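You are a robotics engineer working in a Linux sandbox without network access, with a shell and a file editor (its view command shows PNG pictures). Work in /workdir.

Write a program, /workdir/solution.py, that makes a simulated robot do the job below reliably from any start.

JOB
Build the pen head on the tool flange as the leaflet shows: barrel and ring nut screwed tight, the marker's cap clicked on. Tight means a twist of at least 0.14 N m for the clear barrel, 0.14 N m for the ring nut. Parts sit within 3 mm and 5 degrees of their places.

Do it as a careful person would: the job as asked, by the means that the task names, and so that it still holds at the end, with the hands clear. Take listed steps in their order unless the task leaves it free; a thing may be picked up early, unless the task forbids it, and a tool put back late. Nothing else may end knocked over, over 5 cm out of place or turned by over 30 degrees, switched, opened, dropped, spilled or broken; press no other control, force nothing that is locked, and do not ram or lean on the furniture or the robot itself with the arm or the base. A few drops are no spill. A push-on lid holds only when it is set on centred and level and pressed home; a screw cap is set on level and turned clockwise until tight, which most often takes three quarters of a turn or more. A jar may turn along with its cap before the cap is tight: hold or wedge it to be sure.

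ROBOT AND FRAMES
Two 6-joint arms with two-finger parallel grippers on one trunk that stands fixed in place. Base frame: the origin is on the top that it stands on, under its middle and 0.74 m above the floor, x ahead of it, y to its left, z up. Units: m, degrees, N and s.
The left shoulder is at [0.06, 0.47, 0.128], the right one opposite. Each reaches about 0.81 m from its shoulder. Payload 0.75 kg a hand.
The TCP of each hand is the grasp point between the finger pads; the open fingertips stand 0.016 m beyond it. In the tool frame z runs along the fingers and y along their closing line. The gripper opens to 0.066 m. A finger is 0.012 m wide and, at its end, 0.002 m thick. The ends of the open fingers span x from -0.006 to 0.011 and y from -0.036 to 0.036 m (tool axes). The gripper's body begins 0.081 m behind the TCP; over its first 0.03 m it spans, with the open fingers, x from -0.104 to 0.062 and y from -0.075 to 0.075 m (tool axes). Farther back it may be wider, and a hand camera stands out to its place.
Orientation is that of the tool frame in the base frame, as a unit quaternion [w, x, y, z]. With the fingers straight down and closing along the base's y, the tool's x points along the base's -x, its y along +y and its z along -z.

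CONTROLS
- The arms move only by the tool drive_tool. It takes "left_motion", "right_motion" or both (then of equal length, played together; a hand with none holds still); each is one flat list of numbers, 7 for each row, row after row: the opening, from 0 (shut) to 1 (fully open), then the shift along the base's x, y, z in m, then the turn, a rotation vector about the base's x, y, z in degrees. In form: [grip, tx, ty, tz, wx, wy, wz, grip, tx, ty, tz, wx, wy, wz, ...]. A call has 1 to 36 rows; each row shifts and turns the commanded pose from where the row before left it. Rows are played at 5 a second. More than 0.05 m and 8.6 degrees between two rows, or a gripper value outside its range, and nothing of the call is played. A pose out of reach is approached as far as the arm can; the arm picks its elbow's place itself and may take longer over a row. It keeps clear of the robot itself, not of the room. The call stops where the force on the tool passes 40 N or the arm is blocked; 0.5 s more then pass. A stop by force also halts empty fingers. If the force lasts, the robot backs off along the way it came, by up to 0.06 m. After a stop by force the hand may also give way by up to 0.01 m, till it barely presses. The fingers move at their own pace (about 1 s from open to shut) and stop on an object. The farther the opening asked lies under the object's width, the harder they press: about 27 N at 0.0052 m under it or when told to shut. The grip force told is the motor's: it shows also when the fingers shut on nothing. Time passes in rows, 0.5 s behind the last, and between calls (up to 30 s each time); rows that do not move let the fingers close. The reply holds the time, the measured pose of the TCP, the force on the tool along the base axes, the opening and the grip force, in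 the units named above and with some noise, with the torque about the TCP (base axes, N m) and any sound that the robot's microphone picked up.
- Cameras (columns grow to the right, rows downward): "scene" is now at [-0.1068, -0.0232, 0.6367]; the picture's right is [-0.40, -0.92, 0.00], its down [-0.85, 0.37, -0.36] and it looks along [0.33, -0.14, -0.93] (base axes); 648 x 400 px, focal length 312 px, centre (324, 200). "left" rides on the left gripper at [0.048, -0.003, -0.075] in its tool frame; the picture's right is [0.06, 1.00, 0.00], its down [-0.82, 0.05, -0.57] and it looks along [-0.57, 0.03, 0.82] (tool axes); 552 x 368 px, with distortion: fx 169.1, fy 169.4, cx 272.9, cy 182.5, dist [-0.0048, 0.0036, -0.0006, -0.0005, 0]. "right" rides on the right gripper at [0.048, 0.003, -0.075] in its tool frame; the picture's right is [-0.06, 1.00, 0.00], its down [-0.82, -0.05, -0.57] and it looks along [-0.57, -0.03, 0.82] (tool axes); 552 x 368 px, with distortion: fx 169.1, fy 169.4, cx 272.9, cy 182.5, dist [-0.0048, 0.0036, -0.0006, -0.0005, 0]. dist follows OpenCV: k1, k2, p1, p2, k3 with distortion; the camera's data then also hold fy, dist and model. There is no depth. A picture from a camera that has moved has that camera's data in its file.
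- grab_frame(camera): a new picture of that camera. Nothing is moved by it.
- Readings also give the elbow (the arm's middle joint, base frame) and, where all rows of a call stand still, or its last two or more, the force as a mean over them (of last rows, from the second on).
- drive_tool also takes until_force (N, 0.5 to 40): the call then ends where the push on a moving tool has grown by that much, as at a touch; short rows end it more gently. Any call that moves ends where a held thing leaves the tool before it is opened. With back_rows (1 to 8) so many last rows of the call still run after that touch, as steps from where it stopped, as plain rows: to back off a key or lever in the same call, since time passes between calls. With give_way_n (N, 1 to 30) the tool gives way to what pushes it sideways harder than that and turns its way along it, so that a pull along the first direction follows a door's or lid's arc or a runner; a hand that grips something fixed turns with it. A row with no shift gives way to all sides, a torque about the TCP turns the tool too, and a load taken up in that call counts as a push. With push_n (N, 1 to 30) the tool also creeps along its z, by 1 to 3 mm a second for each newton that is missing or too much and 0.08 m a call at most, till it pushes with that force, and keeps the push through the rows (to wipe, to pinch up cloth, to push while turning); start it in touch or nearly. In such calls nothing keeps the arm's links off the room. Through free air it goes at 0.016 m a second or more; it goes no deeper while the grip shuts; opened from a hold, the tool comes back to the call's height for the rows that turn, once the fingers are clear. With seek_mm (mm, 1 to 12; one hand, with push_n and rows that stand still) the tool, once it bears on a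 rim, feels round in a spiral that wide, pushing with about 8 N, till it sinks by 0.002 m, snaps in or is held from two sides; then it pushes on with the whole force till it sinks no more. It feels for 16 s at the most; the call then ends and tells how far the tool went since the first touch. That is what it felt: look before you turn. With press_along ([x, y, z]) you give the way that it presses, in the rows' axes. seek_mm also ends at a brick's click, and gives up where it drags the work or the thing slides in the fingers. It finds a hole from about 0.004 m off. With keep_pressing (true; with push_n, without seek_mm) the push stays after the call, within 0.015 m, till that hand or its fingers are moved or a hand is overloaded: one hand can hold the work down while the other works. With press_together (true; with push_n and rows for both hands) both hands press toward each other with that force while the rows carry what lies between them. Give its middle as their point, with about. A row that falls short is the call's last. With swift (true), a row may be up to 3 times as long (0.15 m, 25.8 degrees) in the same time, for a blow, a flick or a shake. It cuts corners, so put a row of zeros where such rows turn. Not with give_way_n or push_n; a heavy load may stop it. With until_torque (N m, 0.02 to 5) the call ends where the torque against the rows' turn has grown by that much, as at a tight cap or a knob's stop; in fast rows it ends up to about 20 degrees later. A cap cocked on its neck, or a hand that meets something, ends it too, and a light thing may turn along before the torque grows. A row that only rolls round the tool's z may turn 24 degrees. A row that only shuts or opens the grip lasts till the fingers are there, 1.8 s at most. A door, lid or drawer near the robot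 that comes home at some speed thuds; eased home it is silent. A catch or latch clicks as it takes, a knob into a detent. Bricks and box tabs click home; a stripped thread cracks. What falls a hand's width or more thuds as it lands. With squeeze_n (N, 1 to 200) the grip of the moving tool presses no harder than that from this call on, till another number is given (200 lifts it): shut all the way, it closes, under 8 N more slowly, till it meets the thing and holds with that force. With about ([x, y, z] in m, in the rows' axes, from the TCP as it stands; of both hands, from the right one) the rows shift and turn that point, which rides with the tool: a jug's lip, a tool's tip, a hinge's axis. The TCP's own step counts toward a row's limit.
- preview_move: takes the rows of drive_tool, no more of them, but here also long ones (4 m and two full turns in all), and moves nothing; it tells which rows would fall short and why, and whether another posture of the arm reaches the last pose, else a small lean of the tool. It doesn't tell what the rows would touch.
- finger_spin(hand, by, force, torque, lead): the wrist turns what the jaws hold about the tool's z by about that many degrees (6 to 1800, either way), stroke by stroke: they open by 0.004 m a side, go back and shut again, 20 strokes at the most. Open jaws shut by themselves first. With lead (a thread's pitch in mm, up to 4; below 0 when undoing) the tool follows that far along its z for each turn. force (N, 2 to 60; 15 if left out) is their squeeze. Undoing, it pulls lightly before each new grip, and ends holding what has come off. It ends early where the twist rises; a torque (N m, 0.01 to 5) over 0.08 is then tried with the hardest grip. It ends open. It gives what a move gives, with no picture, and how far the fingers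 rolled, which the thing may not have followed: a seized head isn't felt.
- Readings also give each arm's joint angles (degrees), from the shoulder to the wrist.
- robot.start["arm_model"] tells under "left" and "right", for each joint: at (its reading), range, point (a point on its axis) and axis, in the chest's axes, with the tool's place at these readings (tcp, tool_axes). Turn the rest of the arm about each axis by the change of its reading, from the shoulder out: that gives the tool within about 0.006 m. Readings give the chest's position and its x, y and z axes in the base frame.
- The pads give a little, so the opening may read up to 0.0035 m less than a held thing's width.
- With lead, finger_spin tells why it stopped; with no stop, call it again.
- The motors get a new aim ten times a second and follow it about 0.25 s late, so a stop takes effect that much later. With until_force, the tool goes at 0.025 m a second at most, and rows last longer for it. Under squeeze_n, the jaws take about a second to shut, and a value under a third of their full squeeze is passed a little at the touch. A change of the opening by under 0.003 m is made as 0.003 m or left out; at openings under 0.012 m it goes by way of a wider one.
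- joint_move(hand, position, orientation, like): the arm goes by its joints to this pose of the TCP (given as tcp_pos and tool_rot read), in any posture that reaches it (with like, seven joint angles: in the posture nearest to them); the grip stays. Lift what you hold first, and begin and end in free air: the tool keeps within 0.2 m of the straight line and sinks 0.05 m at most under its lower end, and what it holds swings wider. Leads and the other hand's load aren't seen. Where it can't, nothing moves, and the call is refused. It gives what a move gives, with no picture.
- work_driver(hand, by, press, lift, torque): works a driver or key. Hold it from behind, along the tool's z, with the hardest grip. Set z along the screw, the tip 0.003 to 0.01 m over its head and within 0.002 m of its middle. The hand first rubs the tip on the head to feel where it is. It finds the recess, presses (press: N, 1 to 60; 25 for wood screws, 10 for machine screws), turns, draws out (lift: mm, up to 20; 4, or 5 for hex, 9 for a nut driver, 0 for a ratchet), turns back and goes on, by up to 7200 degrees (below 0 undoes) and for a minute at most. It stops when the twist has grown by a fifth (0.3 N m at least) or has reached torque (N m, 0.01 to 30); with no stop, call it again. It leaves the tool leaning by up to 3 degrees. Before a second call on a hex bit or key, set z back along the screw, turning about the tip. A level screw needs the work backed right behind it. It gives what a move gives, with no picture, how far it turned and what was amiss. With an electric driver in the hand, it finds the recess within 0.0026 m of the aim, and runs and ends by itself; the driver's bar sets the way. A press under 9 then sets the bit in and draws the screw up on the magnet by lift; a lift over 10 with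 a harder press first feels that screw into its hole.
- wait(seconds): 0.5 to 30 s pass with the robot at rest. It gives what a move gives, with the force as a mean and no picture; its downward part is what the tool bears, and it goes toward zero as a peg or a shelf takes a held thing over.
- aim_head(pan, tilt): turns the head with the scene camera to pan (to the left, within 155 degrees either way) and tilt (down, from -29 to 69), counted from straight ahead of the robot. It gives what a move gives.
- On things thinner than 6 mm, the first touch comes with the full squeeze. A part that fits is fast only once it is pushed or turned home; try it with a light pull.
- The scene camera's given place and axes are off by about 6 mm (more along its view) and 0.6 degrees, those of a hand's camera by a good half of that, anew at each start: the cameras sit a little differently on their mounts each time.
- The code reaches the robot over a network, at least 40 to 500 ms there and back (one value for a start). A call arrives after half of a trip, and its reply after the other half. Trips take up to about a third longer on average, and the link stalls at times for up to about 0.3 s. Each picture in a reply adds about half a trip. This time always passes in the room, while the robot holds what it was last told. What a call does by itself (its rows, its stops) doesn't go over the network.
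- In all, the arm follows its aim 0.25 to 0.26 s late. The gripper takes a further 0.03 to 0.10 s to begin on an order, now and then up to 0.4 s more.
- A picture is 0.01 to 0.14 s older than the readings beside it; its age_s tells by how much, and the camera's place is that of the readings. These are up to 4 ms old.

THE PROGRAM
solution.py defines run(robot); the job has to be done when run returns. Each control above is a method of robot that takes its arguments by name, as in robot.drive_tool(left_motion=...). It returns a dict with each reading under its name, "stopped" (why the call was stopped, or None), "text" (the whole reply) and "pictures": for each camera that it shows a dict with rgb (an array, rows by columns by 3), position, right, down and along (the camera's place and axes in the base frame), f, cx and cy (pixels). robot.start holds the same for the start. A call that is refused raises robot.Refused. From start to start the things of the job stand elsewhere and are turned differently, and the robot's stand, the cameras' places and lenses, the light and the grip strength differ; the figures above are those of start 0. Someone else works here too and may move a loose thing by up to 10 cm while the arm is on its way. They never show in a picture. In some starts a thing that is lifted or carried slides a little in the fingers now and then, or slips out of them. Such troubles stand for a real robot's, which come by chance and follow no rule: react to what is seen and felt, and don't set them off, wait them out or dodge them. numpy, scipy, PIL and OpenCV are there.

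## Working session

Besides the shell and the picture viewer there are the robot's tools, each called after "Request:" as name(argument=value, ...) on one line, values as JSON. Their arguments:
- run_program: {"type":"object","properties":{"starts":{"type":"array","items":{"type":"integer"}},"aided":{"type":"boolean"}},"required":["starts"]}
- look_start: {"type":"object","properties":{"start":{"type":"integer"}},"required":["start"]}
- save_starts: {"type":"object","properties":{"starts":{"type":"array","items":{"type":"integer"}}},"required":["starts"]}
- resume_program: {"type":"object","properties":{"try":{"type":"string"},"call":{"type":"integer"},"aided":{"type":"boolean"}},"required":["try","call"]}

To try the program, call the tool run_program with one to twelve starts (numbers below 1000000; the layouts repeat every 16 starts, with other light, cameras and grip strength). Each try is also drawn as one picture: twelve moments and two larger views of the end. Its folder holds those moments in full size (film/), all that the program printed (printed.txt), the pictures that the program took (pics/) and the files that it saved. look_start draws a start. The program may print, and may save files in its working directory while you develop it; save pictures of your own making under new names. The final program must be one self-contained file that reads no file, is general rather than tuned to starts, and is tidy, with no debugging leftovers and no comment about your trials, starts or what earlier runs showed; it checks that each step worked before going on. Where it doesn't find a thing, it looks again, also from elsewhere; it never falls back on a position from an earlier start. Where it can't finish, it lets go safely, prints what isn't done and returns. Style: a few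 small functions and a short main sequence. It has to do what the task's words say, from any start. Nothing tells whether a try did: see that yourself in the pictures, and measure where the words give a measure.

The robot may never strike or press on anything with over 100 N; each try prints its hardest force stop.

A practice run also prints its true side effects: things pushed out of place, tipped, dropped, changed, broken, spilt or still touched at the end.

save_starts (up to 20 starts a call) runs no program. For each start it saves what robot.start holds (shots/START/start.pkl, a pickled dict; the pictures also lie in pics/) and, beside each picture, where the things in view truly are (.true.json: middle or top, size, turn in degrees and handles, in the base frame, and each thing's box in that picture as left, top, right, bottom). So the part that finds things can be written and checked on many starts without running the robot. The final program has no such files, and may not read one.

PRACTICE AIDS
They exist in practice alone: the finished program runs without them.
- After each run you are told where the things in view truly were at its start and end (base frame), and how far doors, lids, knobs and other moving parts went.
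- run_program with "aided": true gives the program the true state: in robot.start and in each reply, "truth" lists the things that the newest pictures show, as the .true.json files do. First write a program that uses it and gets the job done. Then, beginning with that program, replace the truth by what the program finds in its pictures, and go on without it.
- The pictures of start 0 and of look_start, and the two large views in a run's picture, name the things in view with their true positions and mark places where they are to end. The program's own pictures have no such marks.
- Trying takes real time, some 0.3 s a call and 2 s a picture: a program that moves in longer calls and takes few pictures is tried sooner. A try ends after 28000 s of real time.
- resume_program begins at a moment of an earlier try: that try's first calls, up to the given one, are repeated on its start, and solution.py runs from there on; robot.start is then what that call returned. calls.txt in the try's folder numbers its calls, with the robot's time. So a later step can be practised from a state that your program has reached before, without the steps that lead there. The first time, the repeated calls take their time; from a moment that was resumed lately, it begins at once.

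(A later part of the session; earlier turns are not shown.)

View /workdir/tmp/m.png

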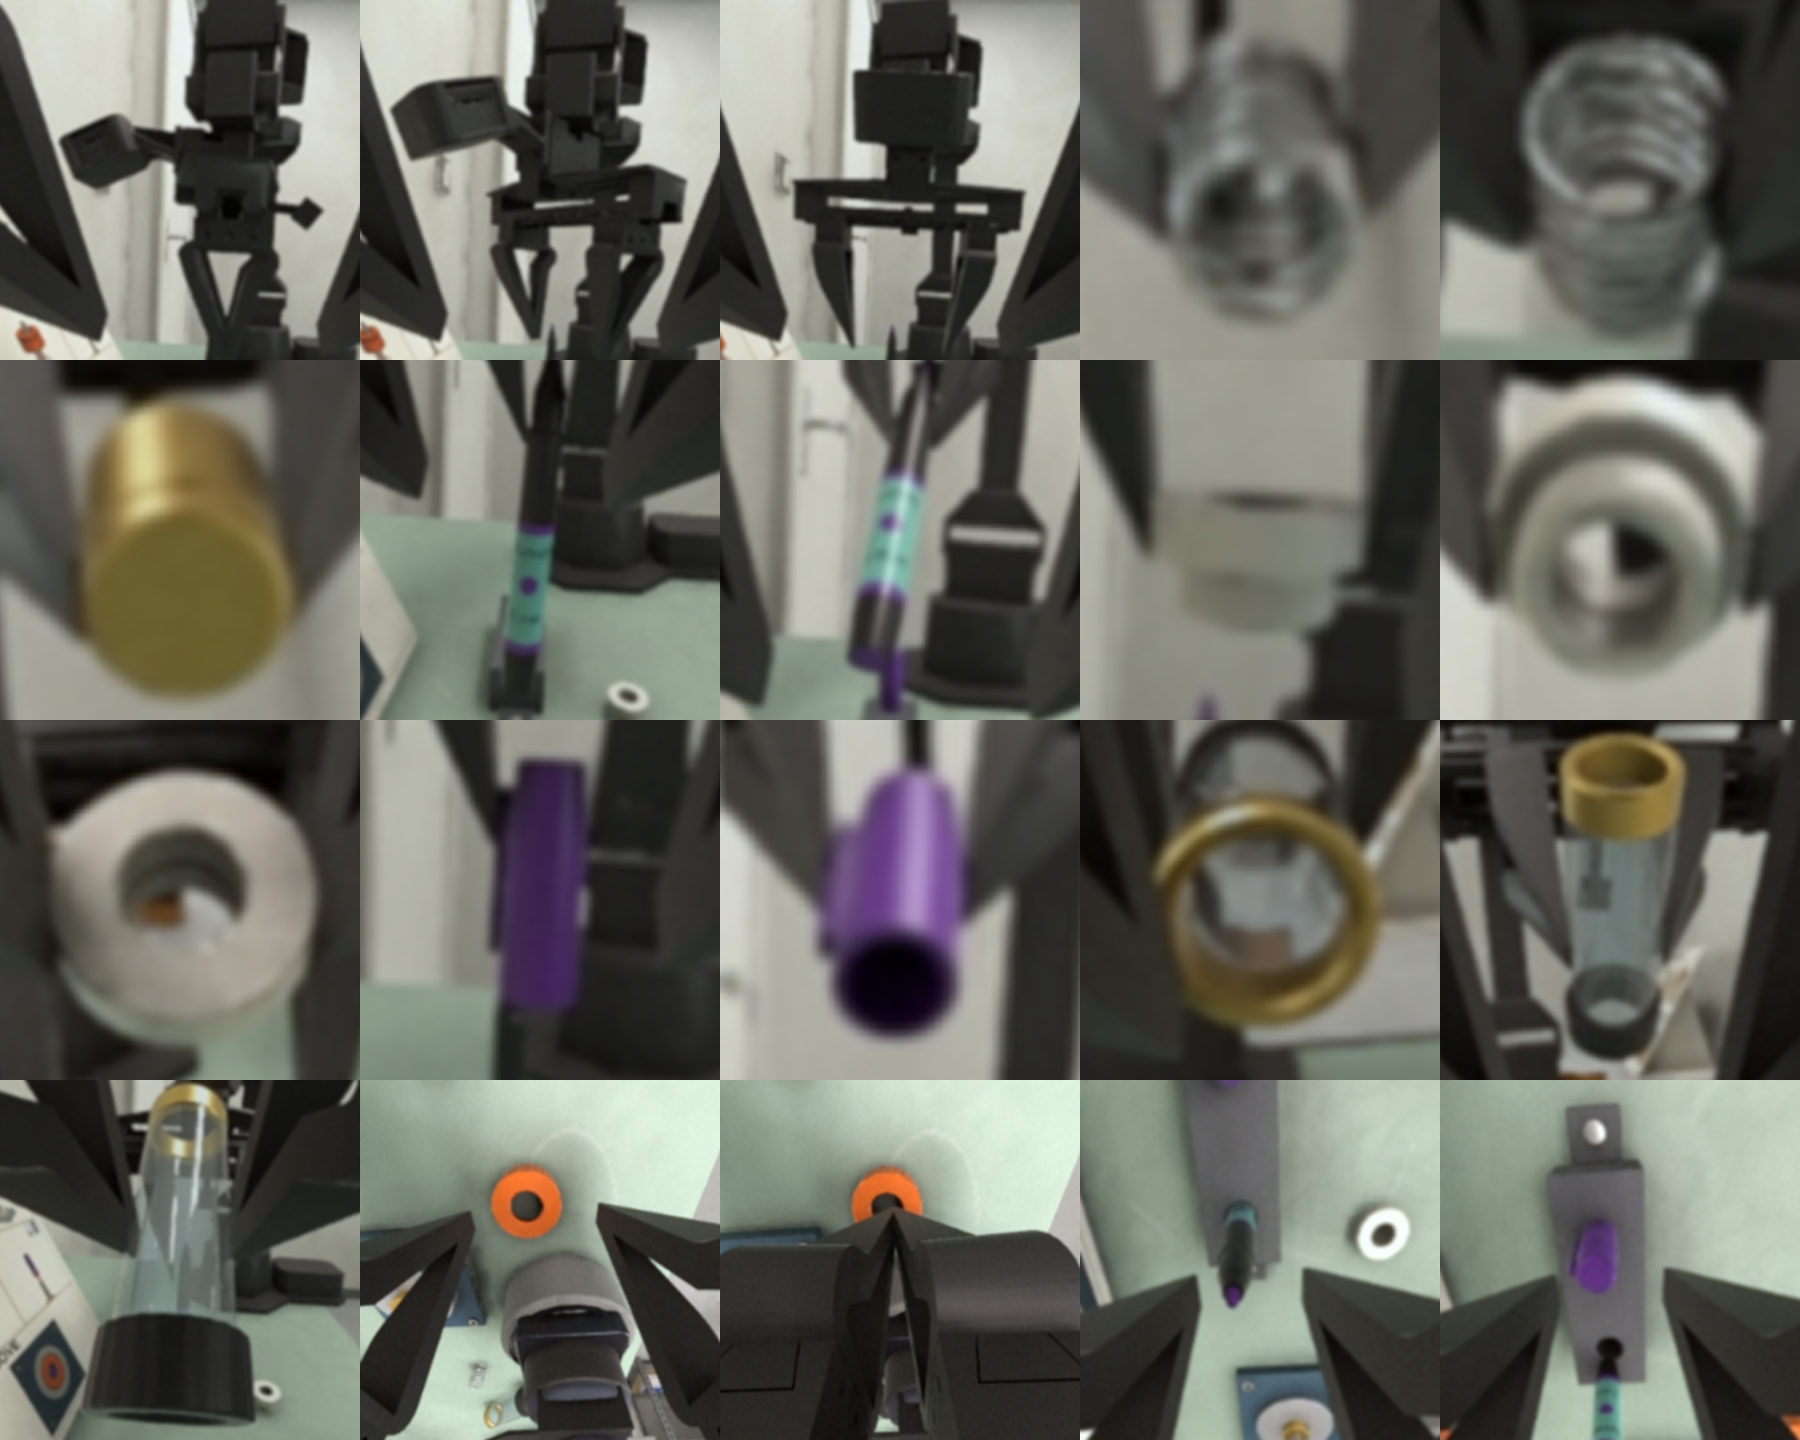

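```bash
cd /workdir && ls -la . src runs tmp | head -120
```

```text
.:
total 84
drwxr-xr-x  9 agent agent  4096 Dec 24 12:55 .
drwxr-xr-x 22 root  root   4096 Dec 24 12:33 ..
drwxr-xr-x  2 agent agent  4096 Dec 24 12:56 __pycache__
-rw-r--r--  1 agent agent    35 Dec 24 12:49 build.sh
-rw-r--r--  1 agent agent  2378 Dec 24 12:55 dbg.py
-rw-r--r--  1 agent agent  1754 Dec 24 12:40 dev0.py
-rw-r--r--  1 agent agent 23576 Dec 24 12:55 pen.py
drwxr-xr-x  2 agent agent  4096 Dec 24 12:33 pics
drwxr-xr-x 10 agent agent  4096 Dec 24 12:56 runs
drwxr-xr-x 18 agent agent  4096 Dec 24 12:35 shots
-rw-r--r--  1 agent agent  2904 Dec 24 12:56 solution.py
drwxr-xr-x  2 agent agent  4096 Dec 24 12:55 src
drwxr-xr-x  3 agent agent  4096 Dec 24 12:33 start0
drwxr-xr-x  3 agent agent  4096 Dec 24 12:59 tmp
-rw-r--r--  1 agent agent  2243 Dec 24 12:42 vis0.py

runs:
total 40
drwxr-xr-x 10 agent agent 4096 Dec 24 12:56 .
drwxr-xr-x  9 agent agent 4096 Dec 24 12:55 ..
drwxr-xr-x  3 agent agent 4096 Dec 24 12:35 002_start1
drwxr-xr-x  4 agent agent 4096 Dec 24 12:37 003_start0
drwxr-xr-x  4 agent agent 4096 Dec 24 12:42 004_start0
drwxr-xr-x  4 agent agent 4096 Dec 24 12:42 004_start4
drwxr-xr-x  4 agent agent 4096 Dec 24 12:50 005_start3
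drwxr-xr-x  4 agent agent 4096 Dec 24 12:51 006_start3
drwxr-xr-x  4 agent agent 4096 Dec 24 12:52 007_start3
drwxr-xr-x  4 agent agent 4096 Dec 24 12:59 008_start12

src:
total 40
drwxr-xr-x 2 agent agent 4096 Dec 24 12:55 .
drwxr-xr-x 9 agent agent 4096 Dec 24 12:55 ..
-rw-r--r-- 1 agent agent 2086 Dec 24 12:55 a_base.py
-rw-r--r-- 1 agent agent 7031 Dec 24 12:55 b_arm.py
-rw-r--r-- 1 agent agent 1777 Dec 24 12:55 c_shapes.py
-rw-r--r-- 1 agent agent 9939 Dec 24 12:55 d_vision.py
-rw-r--r-- 1 agent agent 2743 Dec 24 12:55 e_calib.py

tmp:
total 12836
drwxr-xr-x 3 agent agent    4096 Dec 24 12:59 .
drwxr-xr-x 9 agent agent    4096 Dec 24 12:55 ..
drwxr-xr-x 2 agent agent    4096 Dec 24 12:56 __pycache__
-rw-r--r-- 1 agent agent 1563318 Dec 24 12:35 a.png
-rw-r--r-- 1 agent agent 2169378 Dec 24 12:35 b.png
-rw-r--r-- 1 agent agent    5887 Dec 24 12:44 ba.py
-rw-r--r-- 1 agent agent     502 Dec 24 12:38 crop.py
-rw-r--r-- 1 agent agent 2561524 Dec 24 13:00 m.png
-rw-r--r-- 1 agent agent     800 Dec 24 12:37 mont.py
-rw-r--r-- 1 agent agent     724 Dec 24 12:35 ov.py
-rw-r--r-- 1 agent agent 3019497 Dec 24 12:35 ov0.png
-rw-r--r-- 1 agent agent 3073009 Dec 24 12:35 ov1.png
-rw-r--r-- 1 agent agent  677799 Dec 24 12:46 poses.pkl
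-rw-r--r-- 1 agent agent     355 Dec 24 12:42 t1.py
-rw-r--r-- 1 agent agent     986 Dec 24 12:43 t2.py
-rw-r--r-- 1 agent agent     699 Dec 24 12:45 t3.py
-rw-r--r-- 1 agent agent    2235 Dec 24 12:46 t4.py
-rw-r--r-- 1 agent agent    1797 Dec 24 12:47 t5.py
-rw-r--r-- 1 agent agent     529 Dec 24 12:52 t6.py
-rw-r--r-- 1 agent agent     346 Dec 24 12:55 t7.py
-rw-r--r-- 1 agent agent    1180 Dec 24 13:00 t8.py
```

```bash
cd /workdir && cat src/a_base.py src/b_arm.py
```

```text
import itertools

import cv2
import numpy as np
from scipy.optimize import least_squares
from scipy.spatial import ConvexHull
from scipy.spatial.transform import Rotation

MM = 0.001
DEG = np.pi / 180
UP = np.array([0.0, 0.0, 1.0])


class Trouble(Exception):
    """A step did not work out."""


# ---------------------------------------------------------------- frames

def frame(rot=np.eye(3), pos=(0, 0, 0)):
    pose = np.eye(4)
    pose[:3, :3], pose[:3, 3] = rot, pos
    return pose


def turn(vector):
    return cv2.Rodrigues(np.array(vector, float))[0]


def turn_between(new, old):
    return Rotation.from_matrix(new[:3, :3] @ old[:3, :3].T).as_rotvec()


def apply(pose, points):
    return np.asarray(points) @ pose[:3, :3].T + pose[:3, 3]


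def inverse(pose):
    return frame(pose[:3, :3].T, -pose[:3, :3].T @ pose[:3, 3])


def unit(vectors):
    vectors = np.asarray(vectors, float)
    return vectors / (np.linalg.norm(vectors, axis=-1, keepdims=True) + 1e-12)


def moved(pose, shift=(0, 0, 0), rotation=(0, 0, 0), about=None):
    """The pose turned about a point (its own origin if none is given), then shifted."""
    about = pose[:3, 3] if about is None else about
    rot = turn(rotation)
    return frame(rot @ pose[:3, :3], rot @ (pose[:3, 3] - about) + about + shift)


def swing(old, new):
    """The shortest turn that takes one direction into another."""
    axis = np.cross(unit(old), unit(new))
    return unit(axis) * np.arctan2(np.linalg.norm(axis), unit(old) @ unit(new))


def angle(a, b):
    return np.linalg.norm(swing(a, b))


def along(pos, axis=UP):
    """A frame at pos whose z is the axis."""
    return frame(turn(swing(UP, axis)), pos)


def heading(yaw):
    return np.array([np.cos(yaw), np.sin(yaw), 0.0])


def hand_pose(pos, yaw, pitch=0.0):
    """Fingers down with the camera on the side of yaw; pitch leans the wrist toward that side."""
    x = heading(yaw)
    return frame(np.c_[x, np.cross(-UP, x), -UP] @ turn([0, -pitch, 0]), pos)


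def pose_gap(new, old):
    return np.r_[new[:3, 3] - old[:3, 3], turn_between(new, old)]


# ---------------------------------------------------------------- arms

FULL_OPENING = 66 * MM
FRICTION_BAND = np.array([0.3, 0.65, 0.35, 0, 0, 0]) * DEG


class Arm:
    """One arm: kinematics with calibrated joint offsets, and moves that servo on the readings."""

    def __init__(self, robot, name):
        self.robot, self.name = robot, name
        model = robot.start['arm_model'][name]
        self.joints = [i for i, axis in enumerate(model['axis']) if any(axis)]
        chest = np.array(robot.start['chest position'])
        self.axes = unit(np.array(model['axis'])[self.joints])
        self.points = np.array(model['point'])[self.joints] + chest
        self.zero = np.array(model['at'])[self.joints] * DEG
        self.limits = np.array(model['range'])[self.joints] * DEG
        self.tool = frame(Rotation.from_matrix(np.array(model['tool_axes']).T).as_matrix(), model['tcp'] + chest)
        self.shoulder = self.points[1]
        self.side = np.sign(self.shoulder[1])
        self.offsets = np.zeros(6)
        self.lag = np.zeros(6)
        self.grip = 1.0
        self.take(robot.start)
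        self.mount = inverse(self.pose) @ camera_pose(robot.start['pictures'][name])

    def forward(self, q):
        """The tool's pose and the Jacobian at these joint angles."""
        pose, axes, points = np.eye(4), [], []
        for axis, point, change in zip(self.axes, self.points, q - self.zero):
            axes.append(pose[:3, :3] @ axis)
            points.append(apply(pose, point))
            rot = turn(axis * change)
            pose = pose @ frame(rot, point - rot @ point)
        pose = pose @ self.tool
        return pose, np.vstack([np.cross(axes, pose[:3, 3] - points).T, np.transpose(axes)])

    def solve(self, goal, q, rounds=40):
        """Joint angles near q that give the pose, and whether they do."""
        for _ in range(rounds):
            pose, jacobian = self.forward(q)
            gap = pose_gap(goal, pose)
            if np.abs(gap).max() < 2e-5:
                break
            step = np.linalg.solve(jacobian.T @ jacobian + 1e-5 * np.eye(6), jacobian.T @ gap)
            q = q + step / max(1.0, np.abs(step).max() / 0.5)
        return q, np.abs(gap).max() < MM

    def posture(self, goal, margin=3 * DEG):
        """The readings at which the hand is truly at the goal, elbow up and wrist unflipped; None if out of reach."""
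        wrist = apply(goal, [0, 0, -0.2]) - self.shoulder
        ahead = self.points[4] - self.shoulder
        bearing = np.arctan2(wrist[1], wrist[0]) - np.arctan2(ahead[1], ahead[0])
        seed = np.array([self.zero[0] + bearing * self.axes[0][2], 0, 110 * DEG, 0, 60 * DEG, 0])
        seed[5] = -turn_between(self.forward(seed)[0], goal) @ self.forward(seed)[1][3:, 5]
        q, solved = self.solve(goal, seed)
        if q[4] < 0:
            q = q + [0, 0, 0, np.pi, -2 * q[4], np.pi]
        q = (q - self.offsets + np.pi) % (2 * np.pi) - np.pi
        inside = np.all((q > self.limits[:, 0] + margin) & (q < self.limits[:, 1] - margin))
        return q if solved and inside and q[2] > 15 * DEG else None

    def take(self, reply):
        w, x, y, z = reply[self.name + '_tool_rot']
        read = frame(Rotation.from_quat([x, y, z, w]).as_matrix(), reply[self.name + '_tcp_pos'])
        self.q = self.solve(read, np.array(reply[self.name + '_joint angles'])[self.joints] * DEG, 4)[0]
        self.width = reply[self.name + '_grip_width']
        self.reply = reply
        return reply

    @property
    def pose(self):
        return self.forward(self.q + self.offsets)[0]

    def drive(self, steps, **options):
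        """Play rows of shift and turn (radians) at the present grip."""
        rows = [[self.grip, *step[:3], *np.degrees(step[3:])] for step in np.array(steps, float)]
        for first in range(0, len(rows), 36):
            motion = np.ravel(rows[first:first + 36]).tolist()
            reply = self.take(self.robot.drive_tool(**{self.name + '_motion': motion}, **options))
            if reply['stopped']:
                break
        return reply

    def move(self, goal, speed=0.03, **options):
        """Go straight to a true pose, turning as the joints would."""
        target = self.posture(goal)
        if target is None:
            raise Trouble(f'the {self.name} hand cannot reach {goal[:3, 3].round(3)}')
        start, begin, end = self.q, self.forward(self.q)[0], self.forward(target)[0]
        rows = int(np.linalg.norm(end[:3, 3] - begin[:3, 3]) / speed) + 1
        while True:
            way = [frame(self.forward(start + (target - start) * t)[0][:3, :3], begin[:3, 3] * (1 - t) + end[:3, 3] * t)
                   for t in np.linspace(0, 1, rows + 1)]
            steps = np.array([pose_gap(b, a) for a, b in zip(way, way[1:])])
            if np.linalg.norm(steps[:, 3:], axis=1).max() < 8 * DEG:
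                break
            rows += 1 + rows // 8
        reply = self.drive([*steps, np.zeros(6)], **options)
        self.lag = np.clip(self.lag + target - start, -FRICTION_BAND, FRICTION_BAND)
        return reply

    def nudge(self, gap, **options):
        """A small move that also takes up the friction of joints that turn back. The wrist, which moves in
        jerks, is left alone while the hand's direction is good enough."""
        jacobian = self.forward(self.q + self.offsets)[1]
        if np.linalg.norm(gap[3:]) < 0.8 * DEG and np.linalg.norm(gap[:3]) < 3 * MM:
            wanted = np.r_[np.linalg.solve(jacobian[:3, :3], gap[:3]), 0, 0, 0]
        else:
            wanted = np.linalg.solve(jacobian.T @ jacobian + 1e-5 * np.eye(6), jacobian.T @ gap)
        slack = np.sign(wanted) * FRICTION_BAND - self.lag
        order = wanted + 0.6 * slack * np.minimum(np.abs(wanted) / (0.2 * DEG), 1)
        before = self.q
        step = pose_gap(self.forward(before + order)[0], self.forward(before)[0])
        rows = int(max(np.linalg.norm(step[:3]) / (6 * MM), np.linalg.norm(step[3:]) / (3 * DEG))) + 1
        reply = self.drive([step / rows] * rows, **options)
        self.lag = np.clip(self.lag + order - (self.q - before), -FRICTION_BAND, FRICTION_BAND)
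        return reply

    def settle(self, goal, within=1 * MM, tries=10):
        """Nudge until the hand is at a true pose; height counts half."""
        for _ in range(tries):
            gap = pose_gap(goal, self.pose)
            if np.linalg.norm(gap[:3] * [1, 1, 0.5]) < within and np.linalg.norm(gap[3:]) < DEG:
                return True
            self.nudge(gap)
        return False

    def look(self):
        picture = self.robot.grab_frame(camera=self.name)['pictures'][self.name]
        return View(picture, self.pose @ self.mount, self)

    def open_to(self, width, **options):
        self.grip = float(np.clip(width / FULL_OPENING, 0, 1))
        return self.drive(np.zeros((2, 6)), **options)


def camera_pose(picture):
    axes = np.c_[picture['right'], picture['down'], picture['along']]
    return frame(Rotation.from_matrix(axes).as_matrix(), picture['position'])
```

```bash
cd /workdir && cat src/c_shapes.py src/d_vision.py
```

```text
# ---------------------------------------------------------------- shapes

# For each material, the mix of red, green and blue in which it stands out from its surroundings.
CONTRAST = {
    'blue': (-1.0, 0.0, 0.0), 'metal': (1.0, 0.0, 0.0), 'brass': (1.0, 0.0, -1.0), 'orange': (0.8, -0.8, 0.0),
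    'white': (0.6, 0.0, 0.4), 'black': (-0.3, -0.4, -0.3), 'purple': (0.5, -1.0, 0.5), 'teal': (-1.0, 1.0, 0.0),
    'hole': (-0.6, -0.2, -0.2),
}


class Solid:
    """A convex piece of a thing, from its corners in mm. Without a material it only hides what is behind it."""

    def __init__(self, corners, material=None):
        self.corners, self.material = np.array(corners, float) * MM, material
        self.faces = np.unique(ConvexHull(self.corners).equations.round(8), axis=0)


def lathe(material, *rings, at=(0, 0), sides=32):
    """A round solid from (radius, height) pairs."""
    around = np.arange(sides) * 2 * np.pi / sides
    return Solid([(at[0] + r * np.cos(a), at[1] + r * np.sin(a), z) for r, z in rings for a in around], material)


def rod(material, radius, low, high, **where):
    return lathe(material, (radius, low), (radius, high), **where)


def block(material, xs, ys, zs):
    return Solid(list(itertools.product(xs, ys, zs)), material)


FLANGE = [block('blue', (-45, 45), (-50, 50), (0, 11)), rod(None, 31, 11, 20.5), rod('metal', 31.1, 20.5, 20.7, sides=48),
          *[rod('metal', 4.1, 13.8, 14, at=at, sides=16) for at in itertools.product((-36, 36), (-41, 41))],
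          rod('brass', 9.9, 20.7, 33), rod(None, 6, 33, 52)]


def finger(side, width):
    y = width / MM / 2
    return [Solid([(x, side * (y + t), z) for xs, ts, z in (((-4, 10), (-0.5, 4), 17), ((-14, 16), (-0.5, 42), -45))
                   for x in xs for t in ts])]


# ---------------------------------------------------------------- seeing

TABLE_COLOUR = np.array([132.0, 148.0, 130.0])


class Body:
    """Something with a pose, and with how sure that pose is: mm along and degrees about its own axes."""

    def __init__(self, solids, pose, shift=0.0, tilt=0.0):
        self.solids = solids
        self.believe(pose, shift, tilt)

    def believe(self, pose, shift=0.0, tilt=0.0):
        self.pose = self.prior = pose
        self.doubt = np.r_[np.broadcast_to(shift, 3) * MM, np.broadcast_to(tilt, 3) * DEG] + 1e-6
        return self

    @property
    def place(self):
        return self.pose[:3, 3]

    @property
    def axis(self):
        return self.pose[:3, 2]

    def at(self, height):
        return self.place + self.axis * height


class View(Body):
    """A picture, balanced on the table's green, and its camera."""

    def __init__(self, picture, pose, arm=None):
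        super().__init__([], pose)
        self.arm = arm
        self.focal = np.array([picture['f'], picture.get('fy', picture['f'])])
        self.centre = np.array([picture['cx'], picture['cy']])
        self.lens = np.array(picture.get('dist', np.zeros(5)), float)
        rgb = picture['rgb'].astype(np.float32)
        self.image = cv2.GaussianBlur(rgb * (TABLE_COLOUR / table_colour(rgb)).astype(np.float32), (0, 0), 0.7)
        self.fingers = [] if arm is None else [Body(finger(side, arm.width), arm.pose) for side in (1, -1)]

    def project(self, points):
        local = (points - self.place) @ self.pose[:3, :3]
        x, y = np.moveaxis(local[..., :2] / np.maximum(local[..., 2:], 5 * MM), -1, 0)
        k1, k2, p1, p2, _ = self.lens
        r2 = np.minimum(x * x + y * y, 5)
        radial = 1 + k1 * r2 + k2 * r2 * r2
        bent = [x * radial + 2 * p1 * x * y + p2 * (r2 + 2 * x * x), y * radial + p1 * (r2 + 2 * y * y) + 2 * p2 * x * y]
        return np.stack(bent, -1) * self.focal + self.centre

    def rays(self, pixels):
        flat = ((np.asarray(pixels, float) - self.centre) / self.focal).reshape(-1, 1, 2)
        flat = cv2.undistortPoints(flat, np.eye(3), self.lens)[:, 0]
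        return (np.c_[flat, np.ones(len(flat))] @ self.pose[:3, :3].T).reshape(*np.shape(pixels)[:-1], 3)

    def on_level(self, pixels, height):
        rays = self.rays(pixels)
        return self.place + rays * (height - self.place[2]) / rays[..., 2:]

    def flow(self, points):
        """Pixels moved per metre that each point moves, as 2 by 3 matrices."""
        return np.stack([self.project(points + d) - self.project(points) for d in np.eye(3) * 1e-5], -1) / 1e-5

    def inside(self, pixels, margin=3):
        return np.all((pixels > margin) & (pixels < np.array(self.image.shape[1::-1]) - 1 - margin), axis=-1)


def table_colour(rgb):
    small = cv2.resize(rgb, None, fx=0.25, fy=0.25, interpolation=cv2.INTER_AREA).reshape(-1, 3) + 1
    red, green, blue = np.log(small).T
    usable = (small[:, 1] > 60) & (small[:, 1] < 250) & (np.abs(red - blue) < 0.35)
    greenness = np.where(usable, green - (red + blue) / 2, -1)
    return np.median(small[greenness >= np.percentile(greenness, 95)], axis=0)


def sample(image, pixels):
    pixels = pixels.astype(np.float32)
    return cv2.remap(image, pixels[..., 0], pixels[..., 1], cv2.INTER_LINEAR, borderMode=cv2.BORDER_REPLICATE)


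def first_hit(view, pixels, bodies):
    """For each pixel, the solid that is seen there, or None."""
    rays = view.rays(pixels)
    nearest, seen = np.full(len(rays), np.inf), np.full(len(rays), None)
    for body in bodies:
        eye, local = apply(inverse(body.pose), view.place), rays @ body.pose[:3, :3]
        for solid in body.solids:
            corners = view.project(apply(body.pose, solid.corners))
            near = np.flatnonzero(np.all((pixels > corners.min(0) - 2) & (pixels < corners.max(0) + 2), axis=1))
            slope = local[near] @ solid.faces[:, :3].T + 1e-12
            reach = -(solid.faces[:, :3] @ eye + solid.faces[:, 3]) / slope
            enter, leave = np.where(slope < 0, reach, 0).max(1), np.where(slope > 0, reach, np.inf).min(1)
            hit = (enter < leave) & (enter < nearest[near])
            nearest[near[hit]], seen[near[hit]] = enter[hit], solid
    return seen


class Outline:
    """Points on the visible borders of a body's solids in one view, with their outward normals in the picture."""

    def __init__(self, view, body, scene, spacing=2.0):
        self.view, self.body = view, body
        points, normals, owners = [], [], []
        for solid in body.solids:
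            if solid.material is None:
                continue
            pixels = view.project(apply(body.pose, solid.corners))
            ring = cv2.convexHull(pixels.astype(np.float32), returnPoints=False)[:, 0]
            ring = np.r_[ring, ring[0]]
            sides = np.diff(pixels[ring], axis=0)
            marks = np.r_[0, np.cumsum(np.linalg.norm(sides, axis=1))]
            stops = np.linspace(0, marks[-1], int(np.clip(marks[-1] / spacing, 8, 160)), endpoint=False) + 0.1
            points.append(np.transpose([np.interp(stops, marks, c) for c in solid.corners[ring].T]))
            normals.append(unit(sides[np.clip(np.searchsorted(marks, stops) - 1, 0, len(sides) - 1)]) @ [[0, -1], [1, 0]])
            owners += [solid] * len(stops)
        points, normals = np.vstack(points), np.vstack(normals)
        pixels = view.project(apply(body.pose, points))
        inner, outer = np.split(first_hit(view, np.r_[pixels - 0.5 * normals, pixels + 2 * normals], scene + view.fingers), 2)
        keep = view.inside(pixels) & [a is s and (b is None or b.material != s.material)
                                      for s, a, b in zip(owners, inner, outer)]
        self.points, self.normals = points[keep], normals[keep]
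        self.mix = np.array([CONTRAST[s.material] for s in owners], np.float32)[keep]

    @property
    def world(self):
        return apply(self.body.pose, self.points)

    def shades(self, pixels):
        """How much each point's material stands out at these pixels (one row of pixels a point)."""
        return np.einsum('nkc,nc->nk', sample(self.view.image, pixels), self.mix)

    def find_edges(self, reach):
        """Look along the normals for the nearest strong fall of contrast."""
        pixels = self.view.project(self.world)
        steps = np.arange(-reach - 1, reach + 1.1, 0.25)
        shades = self.shades(pixels[:, None] + self.normals[:, None] * steps[:, None])
        fall, steps = shades[:, :-4] - shades[:, 4:], steps[2:-2]
        best = np.argmax(fall * np.exp(-0.5 * (steps / reach) ** 2), axis=1)
        strength = fall[np.arange(len(best)), best]
        weights = np.maximum(fall - 0.6 * strength[:, None], 0) * (np.abs(steps - steps[best, None]) < 1.6) + 1e-9
        self.edges = pixels + self.normals * ((weights @ steps) / weights.sum(1))[:, None]
        self.trust = np.clip((strength - 2) / 6, 0, 1)

    def misses(self):
        return np.sum((self.view.project(self.world) - self.edges) * self.normals, axis=1)

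    def response(self, shifts):
        """The summed edge strength for each of many shifts of the body."""
        pixels = self.view.project(self.world)[:, None] + np.einsum('nij,kj->nki', self.view.flow(self.world), shifts)
        across = 1.5 * self.normals[:, None]
        return np.clip((self.shades(pixels - across) - self.shades(pixels + across)) / 25, -0.5, 1).sum(0)


def outlines(views, bodies, scene):
    found = [Outline(view, body, scene) for view in views for body in bodies]
    return [outline for outline in found if len(outline.points)]


def slide(views, body, scene, spans, step):
    """Shift a body to where its outline meets the strongest edges; spans and step in mm, along the base's axes."""
    grid = np.array(list(itertools.product(*[np.arange(-(s // step), s // step + 1) * step for s in spans]))) * MM
    seen = outlines(views, [body], scene)
    if seen:
        body.pose = moved(body.pose, grid[np.argmax(sum(outline.response(grid) for outline in seen))])


def fit(views, bodies, others=(), reaches=(4, 3, 2, 1.5, 1.5)):
    """Adjust cameras and bodies, each within its doubt, until outlines lie on edges. Each body gets its support:
    the share of its outline that does."""
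    movers = [*views, *bodies]
    slot = {mover: slice(6 * i, 6 * i + 6) for i, mover in enumerate(movers)}
    for reach in reaches:
        seen = outlines(views, bodies, [*bodies, *others])
        for outline in seen:
            outline.find_edges(reach)
        for _ in range(3):
            normal, pull = np.zeros((6 * len(movers),) * 2), np.zeros(6 * len(movers))
            for mover in movers:
                own = np.kron(np.eye(2), mover.prior[:3, :3].T) / mover.doubt[:, None]
                normal[slot[mover], slot[mover]] = own.T @ own
                pull[slot[mover]] = own.T @ own @ pose_gap(mover.prior, mover.pose)
            for outline in seen:
                world, misses = outline.world, outline.misses()
                slope = np.einsum('ni,nij->nj', outline.normals, outline.view.flow(world))
                rows = np.zeros((len(world), len(pull)))
                for mover, sign in ((outline.body, 1), (outline.view, -1)):
                    rows[:, slot[mover]] = sign * np.c_[slope, np.cross(world - mover.place, slope)]
                weights = 2 * outline.trust / (1 + (4 * misses / reach) ** 2)
                normal += rows.T @ (rows * weights[:, None])
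                pull -= rows.T @ (weights * misses)
            change = np.linalg.solve(normal, pull)
            for mover in movers:
                mover.pose = moved(mover.pose, *np.split(change[slot[mover]], 2))
    for body in bodies:
        hits = [outline.trust * (np.abs(outline.misses()) < 0.8) for outline in seen if outline.body is body]
        body.support = np.concatenate(hits).mean() if sum(map(len, hits)) >= 8 else 0.0
    return seen
```

```bash
cd /workdir && cat src/e_calib.py dbg.py solution.py build.sh tmp/mont.py tmp/crop.py
```

```text
# ---------------------------------------------------------------- calibration

def find_flange(view):
    """The flange, from a view of the whole table."""
    flange = Body(FLANGE, frame(pos=(0.14, 0, 0)))
    slide([view], flange, [flange], (100, 160, 0), 3)
    flange.believe(flange.pose, (10, 10, 0), (0, 0, 10))
    fit([view], [flange])
    return flange


def sight_flange(view, flange, span):
    """The true pose of a hand's camera, from the flange in its picture."""
    guess = Body(FLANGE, flange.pose)
    slide([view], guess, [guess], (span, span, 0), 2)
    view.believe(moved(view.pose, rotation=swing(guess.place - view.place, flange.place - view.place)), 20, 8)
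    fit([view], [flange.believe(flange.pose)], reaches=(7, 6, 4, 3, 2, 1.5, 1.5))
    return flange.support > 0.6


def adjust_arms(sightings, flange, first_mounts):
    """Joint offsets, camera mounts and the flange's place that explain where the cameras were seen to be."""
    arms, rough = list(first_mounts), flange.pose

    def use(x):
        for arm, own in zip(arms, x[3:].reshape(-1, 12)):
            arm.offsets, arm.mount = own[:6], moved(first_mounts[arm], own[6:9], own[9:])
        flange.believe(moved(rough, (x[0], x[1], 0), x[2] * UP))

    def errors(x):
        use(x)
        gaps = [pose_gap(arm.forward(q + arm.offsets)[0] @ arm.mount @ seen, flange.pose) for arm, q, seen in sightings]
        return np.r_[np.ravel(gaps / np.r_[[0.4 * MM] * 3, 0.3 * DEG, 0.3 * DEG, 0.15 * DEG]), x / doubt]

    of_arm = np.r_[[0.5 * DEG] * 3, [2.5 * DEG] * 3, [3.5 * MM] * 3, [0.4 * DEG] * 3]
    doubt = np.r_[8 * MM, 8 * MM, 2 * DEG, np.tile(of_arm, len(arms))]
    use(least_squares(errors, np.zeros(len(doubt)), x_scale=doubt, loss='soft_l1', f_scale=2).x)


# Sideways offset from the flange, height, yaw and pitch of the calibration views.
SIGHTS = [(0.08, 0.20, 90, 0), (0.0, 0.17, 135, 0), (0.0, 0.14, 180, 0), (0.03, 0.12, 90, 0),
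          (0.12, 0.17, 90, 30), (0.17, 0.19, 90, 5)]


def calibrate(arms, flange):
    sightings, first_mounts = [], {arm: arm.mount for arm in arms}
    for arm in arms:
        for aside, height, yaw, pitch in SIGHTS:
            arm.move(hand_pose(flange.place + [0, arm.side * aside, height], arm.side * yaw * DEG, pitch * DEG))
            view = arm.look()
            if sight_flange(view, flange, 12 if arm.offsets.any() else 50):
                sightings.append((arm, arm.q, inverse(view.pose) @ flange.pose))
                adjust_arms(sightings, flange, first_mounts)
        arm.move(hand_pose(flange.place + [0, arm.side * 0.17, 0.25], arm.side * 90 * DEG))
        park(arm)
    return sightings


def park(arm):
    arm.move(hand_pose([0.17, arm.side * 0.33, 0.28], arm.side * 140 * DEG))
import sys; sys.path[:0]=['/workdir','/workdir/tmp']
import pen, pickle, numpy as np, cv2, glob
from pen import *
from mont import mont
np.set_printoptions(suppress=True,linewidth=200,precision=2)
def last(pat='*'): return sorted(glob.glob('/workdir/runs/'+pat))[-1]
def draw(v,pts=(),box=None,size=450,text=''):
    pts=[p for p in pts if len(p)]
    if box is None:
        allp=np.vstack(pts); lo,hi=allp.min(0),allp.max(0); c=(lo+hi)/2; h=(hi-lo).max()/2*1.15+6
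    else: c=np.array(box[:2]); h=box[2]
    s=size/(2*h); M=np.array([[s,0,size/2-c[0]*s],[0,s,size/2-c[1]*s]])
    im=cv2.warpAffine(np.ascontiguousarray(np.clip(v.image,0,255).astype(np.uint8)[:,:,::-1]),M,(size,size),flags=cv2.INTER_CUBIC)
    cols=[(0,0,255),(0,255,0),(255,255,0),(255,0,255),(0,255,255),(255,0,0)]
    for k,p in enumerate(pts):
        for q in (p-c)*s+size/2:
            if np.all(np.abs(q)<1e4): cv2.circle(im,(int(q[0]*8),int(q[1]*8)),8,cols[k%len(cols)],-1,cv2.LINE_AA,3)
    cv2.putText(im,text,(3,14),0,0.45,(0,255,255),1)
    return im
def show(v,bodies,others=(),**k):
    return draw(v,[v.project(o.world) for o in outlines([v],bodies,[*bodies,*others])],**k)
class Rec:
    """records every picture with the state of the arms"""
    def __init__(s,robot): s.robot=robot; s.start=robot.start; s.Refused=robot.Refused; s.pics=[]; s.calls=[]; s.truth=robot.start.get('truth'); s.arms=[]; s.tag=''
    def __getattr__(s,n):
        f=getattr(s.robot,n)
        def g(**k):
            r=f(**k); s.calls.append((n,{a:b for a,b in k.items()},{a:b for a,b in r.items() if a not in('pictures',)},s.tag))
            if r.get('truth'): s.truth=r['truth']
            if n=='grab_frame': s.pics.append(dict(call=len(s.calls),cam=k['camera'],pic=r['pictures'][k['camera']],truth=r.get('truth'),tag=s.tag,arms={a.name:dict(pose=a.pose,mount=a.mount,width=a.width,q=a.q) for a in s.arms}))
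            return r
        return g
    def save(s,**extra): pickle.dump(dict(pics=s.pics,calls=s.calls,start=s.start,**extra),open('log.pkl','wb'))
class FakeArm:
    def __init__(s,d): s.__dict__.update(d)
def view_of(p):
    if p['cam']=='scene': return View(p['pic'],camera_pose(p['pic']))
    a=FakeArm(p['arms'][p['cam']]); return View(p['pic'],a.pose@a.mount,a)
def truth_of(t,name):
    t=t['things'] if isinstance(t,dict) else t
    for x in t or []:
        if name in x['name']: return x
import sys; sys.path.insert(0,'/workdir')
from dbg import *
def run(robot):
    robot=Rec(robot); f=open('out.txt','w')
    try: go(robot,f)
    finally: robot.save()
def go(robot,f):
    arms=robot.arms=[Arm(robot,n) for n in ('left','right')]; L,R=arms
    T=robot.start['truth']
    for a in arms:
        a.move(moved(a.pose,[-0.03,0,max(0,0.28-a.pose[2,3])])); park(a)
    p=robot.grab_frame(camera='scene')['pictures']['scene']; fl=find_flange(View(p,camera_pose(p)))
    robot.tag='cal'; S=calibrate(arms,fl); print(len(S),fl.place*1000,file=f)
    for a in arms: print(np.degrees(a.offsets),a.mount[:3,3]*1000,file=f)
    for a in arms:
        a.move(hand_pose([0.16,a.side*0.3,0.16],a.side*90*DEG,-15*DEG))
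        for w in (0.04,0.02,0.0,0.066):
            a.open_to(w); robot.tag='fing'; a.look()
    R.move(hand_pose([0.16,-0.3,0.22],-90*DEG))
    L.move(hand_pose([0.14,0.12,0.2],90*DEG,50*DEG))
    for yaw in (-90,-135,-180):
        R.move(hand_pose([0.14,-0.03,0.16],yaw*DEG)); robot.tag='hand'; L.look()
    R.move(hand_pose([0.14,-0.03,0.22],-90*DEG))
    for a in arms: park(a)
    for name,z,w,yaw in (('spring',0.026,0.035,90),('plunger',0.026,0.04,90),('ink',0.11,0.03,0),('bush',0.022,0.045,-90),('nut',0.022,0.06,-90),('cap',0.08,0.03,0),('barrel',0.022,0.05,None)):
        t=truth_of(T,name); c=np.array(t['centre']); a,o=(L,R) if c[1]>0 else (R,L); s=a.side
        if yaw is None: yaw=t['yaw']+180
        if yaw==0: yaw=-90
        robot.tag=name+' hover'
        g=hand_pose([c[0],c[1],z],yaw*DEG); g=moved(g,-g[:3,0]*0.002)
        a.open_to(w); a.move(moved(g,[0,0,0.24-z])); a.move(moved(g,[0,0,0.05])); a.look(); a.settle(moved(g,[0,0,0.03])); a.look(); a.move(g,0.01); a.settle(g); robot.tag=name+' down'; a.look()
        r=a.open_to(0,squeeze_n=15); a.drive(np.zeros((3,6))); robot.tag=name+' shut'; a.look(); print(name,a.width,a.reply[a.name+'_gripper_force'],file=f)
        a.move(moved(g,[0,0,0.05]),0.008); a.move(moved(g,[0,0,0.24-z])); robot.tag=name+' up'; a.look()
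        P=np.array([0.14,s*0.02,0.24])
        a.move(hand_pose(P,s*90*DEG)); robot.tag=name+' show'
        o.move(hand_pose(P+[0,-s*0.12,0.0],-s*90*DEG,45*DEG))
        o.move(hand_pose(P+[0,-s*0.065,-0.03],-s*90*DEG,45*DEG)); o.look(); 
        if name in('ink','barrel'): o.move(hand_pose(P+[0,-s*0.07,-0.09],-s*90*DEG,45*DEG)); o.look()
        o.move(hand_pose(P+[0,-s*0.12,0.0],-s*90*DEG,45*DEG))
        a.move(hand_pose(P,s*90*DEG,50*DEG))
        d=0.14 if name=='ink' else 0.09 if name in('cap','barrel') else 0.06
        o.move(hand_pose(P+[0,-s*d,-0.06],-s*90*DEG,45*DEG)); o.look(); a.look()
        o.move(hand_pose(P+[0,-s*0.17,0.0],-s*90*DEG,20*DEG)); a.move(hand_pose(P,s*90*DEG)); park(o)
        a.move(moved(g,[0,0,0.24-z])); a.settle(moved(g,[0,0,0.05]),0.0006); a.move(moved(g,[0,0,0.002]),0.008); a.open_to(w,squeeze_n=200); a.move(moved(g,[0,0,0.24-z])); park(a)
cd /workdir; cat src/*.py > pen.py
import sys, cv2, numpy as np
def mont(files,out,cols=2,scale=1):
    ims=[cv2.imread(f) if isinstance(f,str) else f for f in files]
    H=max(i.shape[0] for i in ims); W=max(i.shape[1] for i in ims)
    res=[]
    for f,i in zip(files,ims):
        c=np.zeros((H,W,3),np.uint8); c[:i.shape[0],:i.shape[1]]=i
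        if isinstance(f,str): cv2.putText(c,f.split('/')[-1],(3,14),0,0.5,(0,255,255),1)
        res.append(c)
    while len(res)%cols: res.append(np.zeros((H,W,3),np.uint8))
    m=np.vstack([np.hstack(res[k:k+cols]) for k in range(0,len(res),cols)])
    if scale!=1: m=cv2.resize(m,None,fx=scale,fy=scale,interpolation=cv2.INTER_CUBIC if scale>1 else cv2.INTER_AREA)
    cv2.imwrite(out,m)
if __name__=='__main__': mont(sys.argv[3:],'/workdir/tmp/m.png',int(sys.argv[1]),float(sys.argv[2]))
import sys, cv2, numpy as np
sys.path.insert(0,'/workdir/tmp')
from mont import mont
def crop(f,cx,cy,h,size=480):
    im=cv2.imread(f) if isinstance(f,str) else f
    s=size/(2*h)
    M=np.array([[s,0,size/2-cx*s],[0,s,size/2-cy*s]])
    return cv2.warpAffine(im,M,(size,size),flags=cv2.INTER_CUBIC)
if __name__=='__main__':
    a=sys.argv[2:]; ims=[]
    for x in a:
        f,cx,cy,h=x.split(','); ims.append(crop(f,float(cx),float(cy),float(h)))
    mont(ims,'/workdir/tmp/m.png',int(sys.argv[1]))
```

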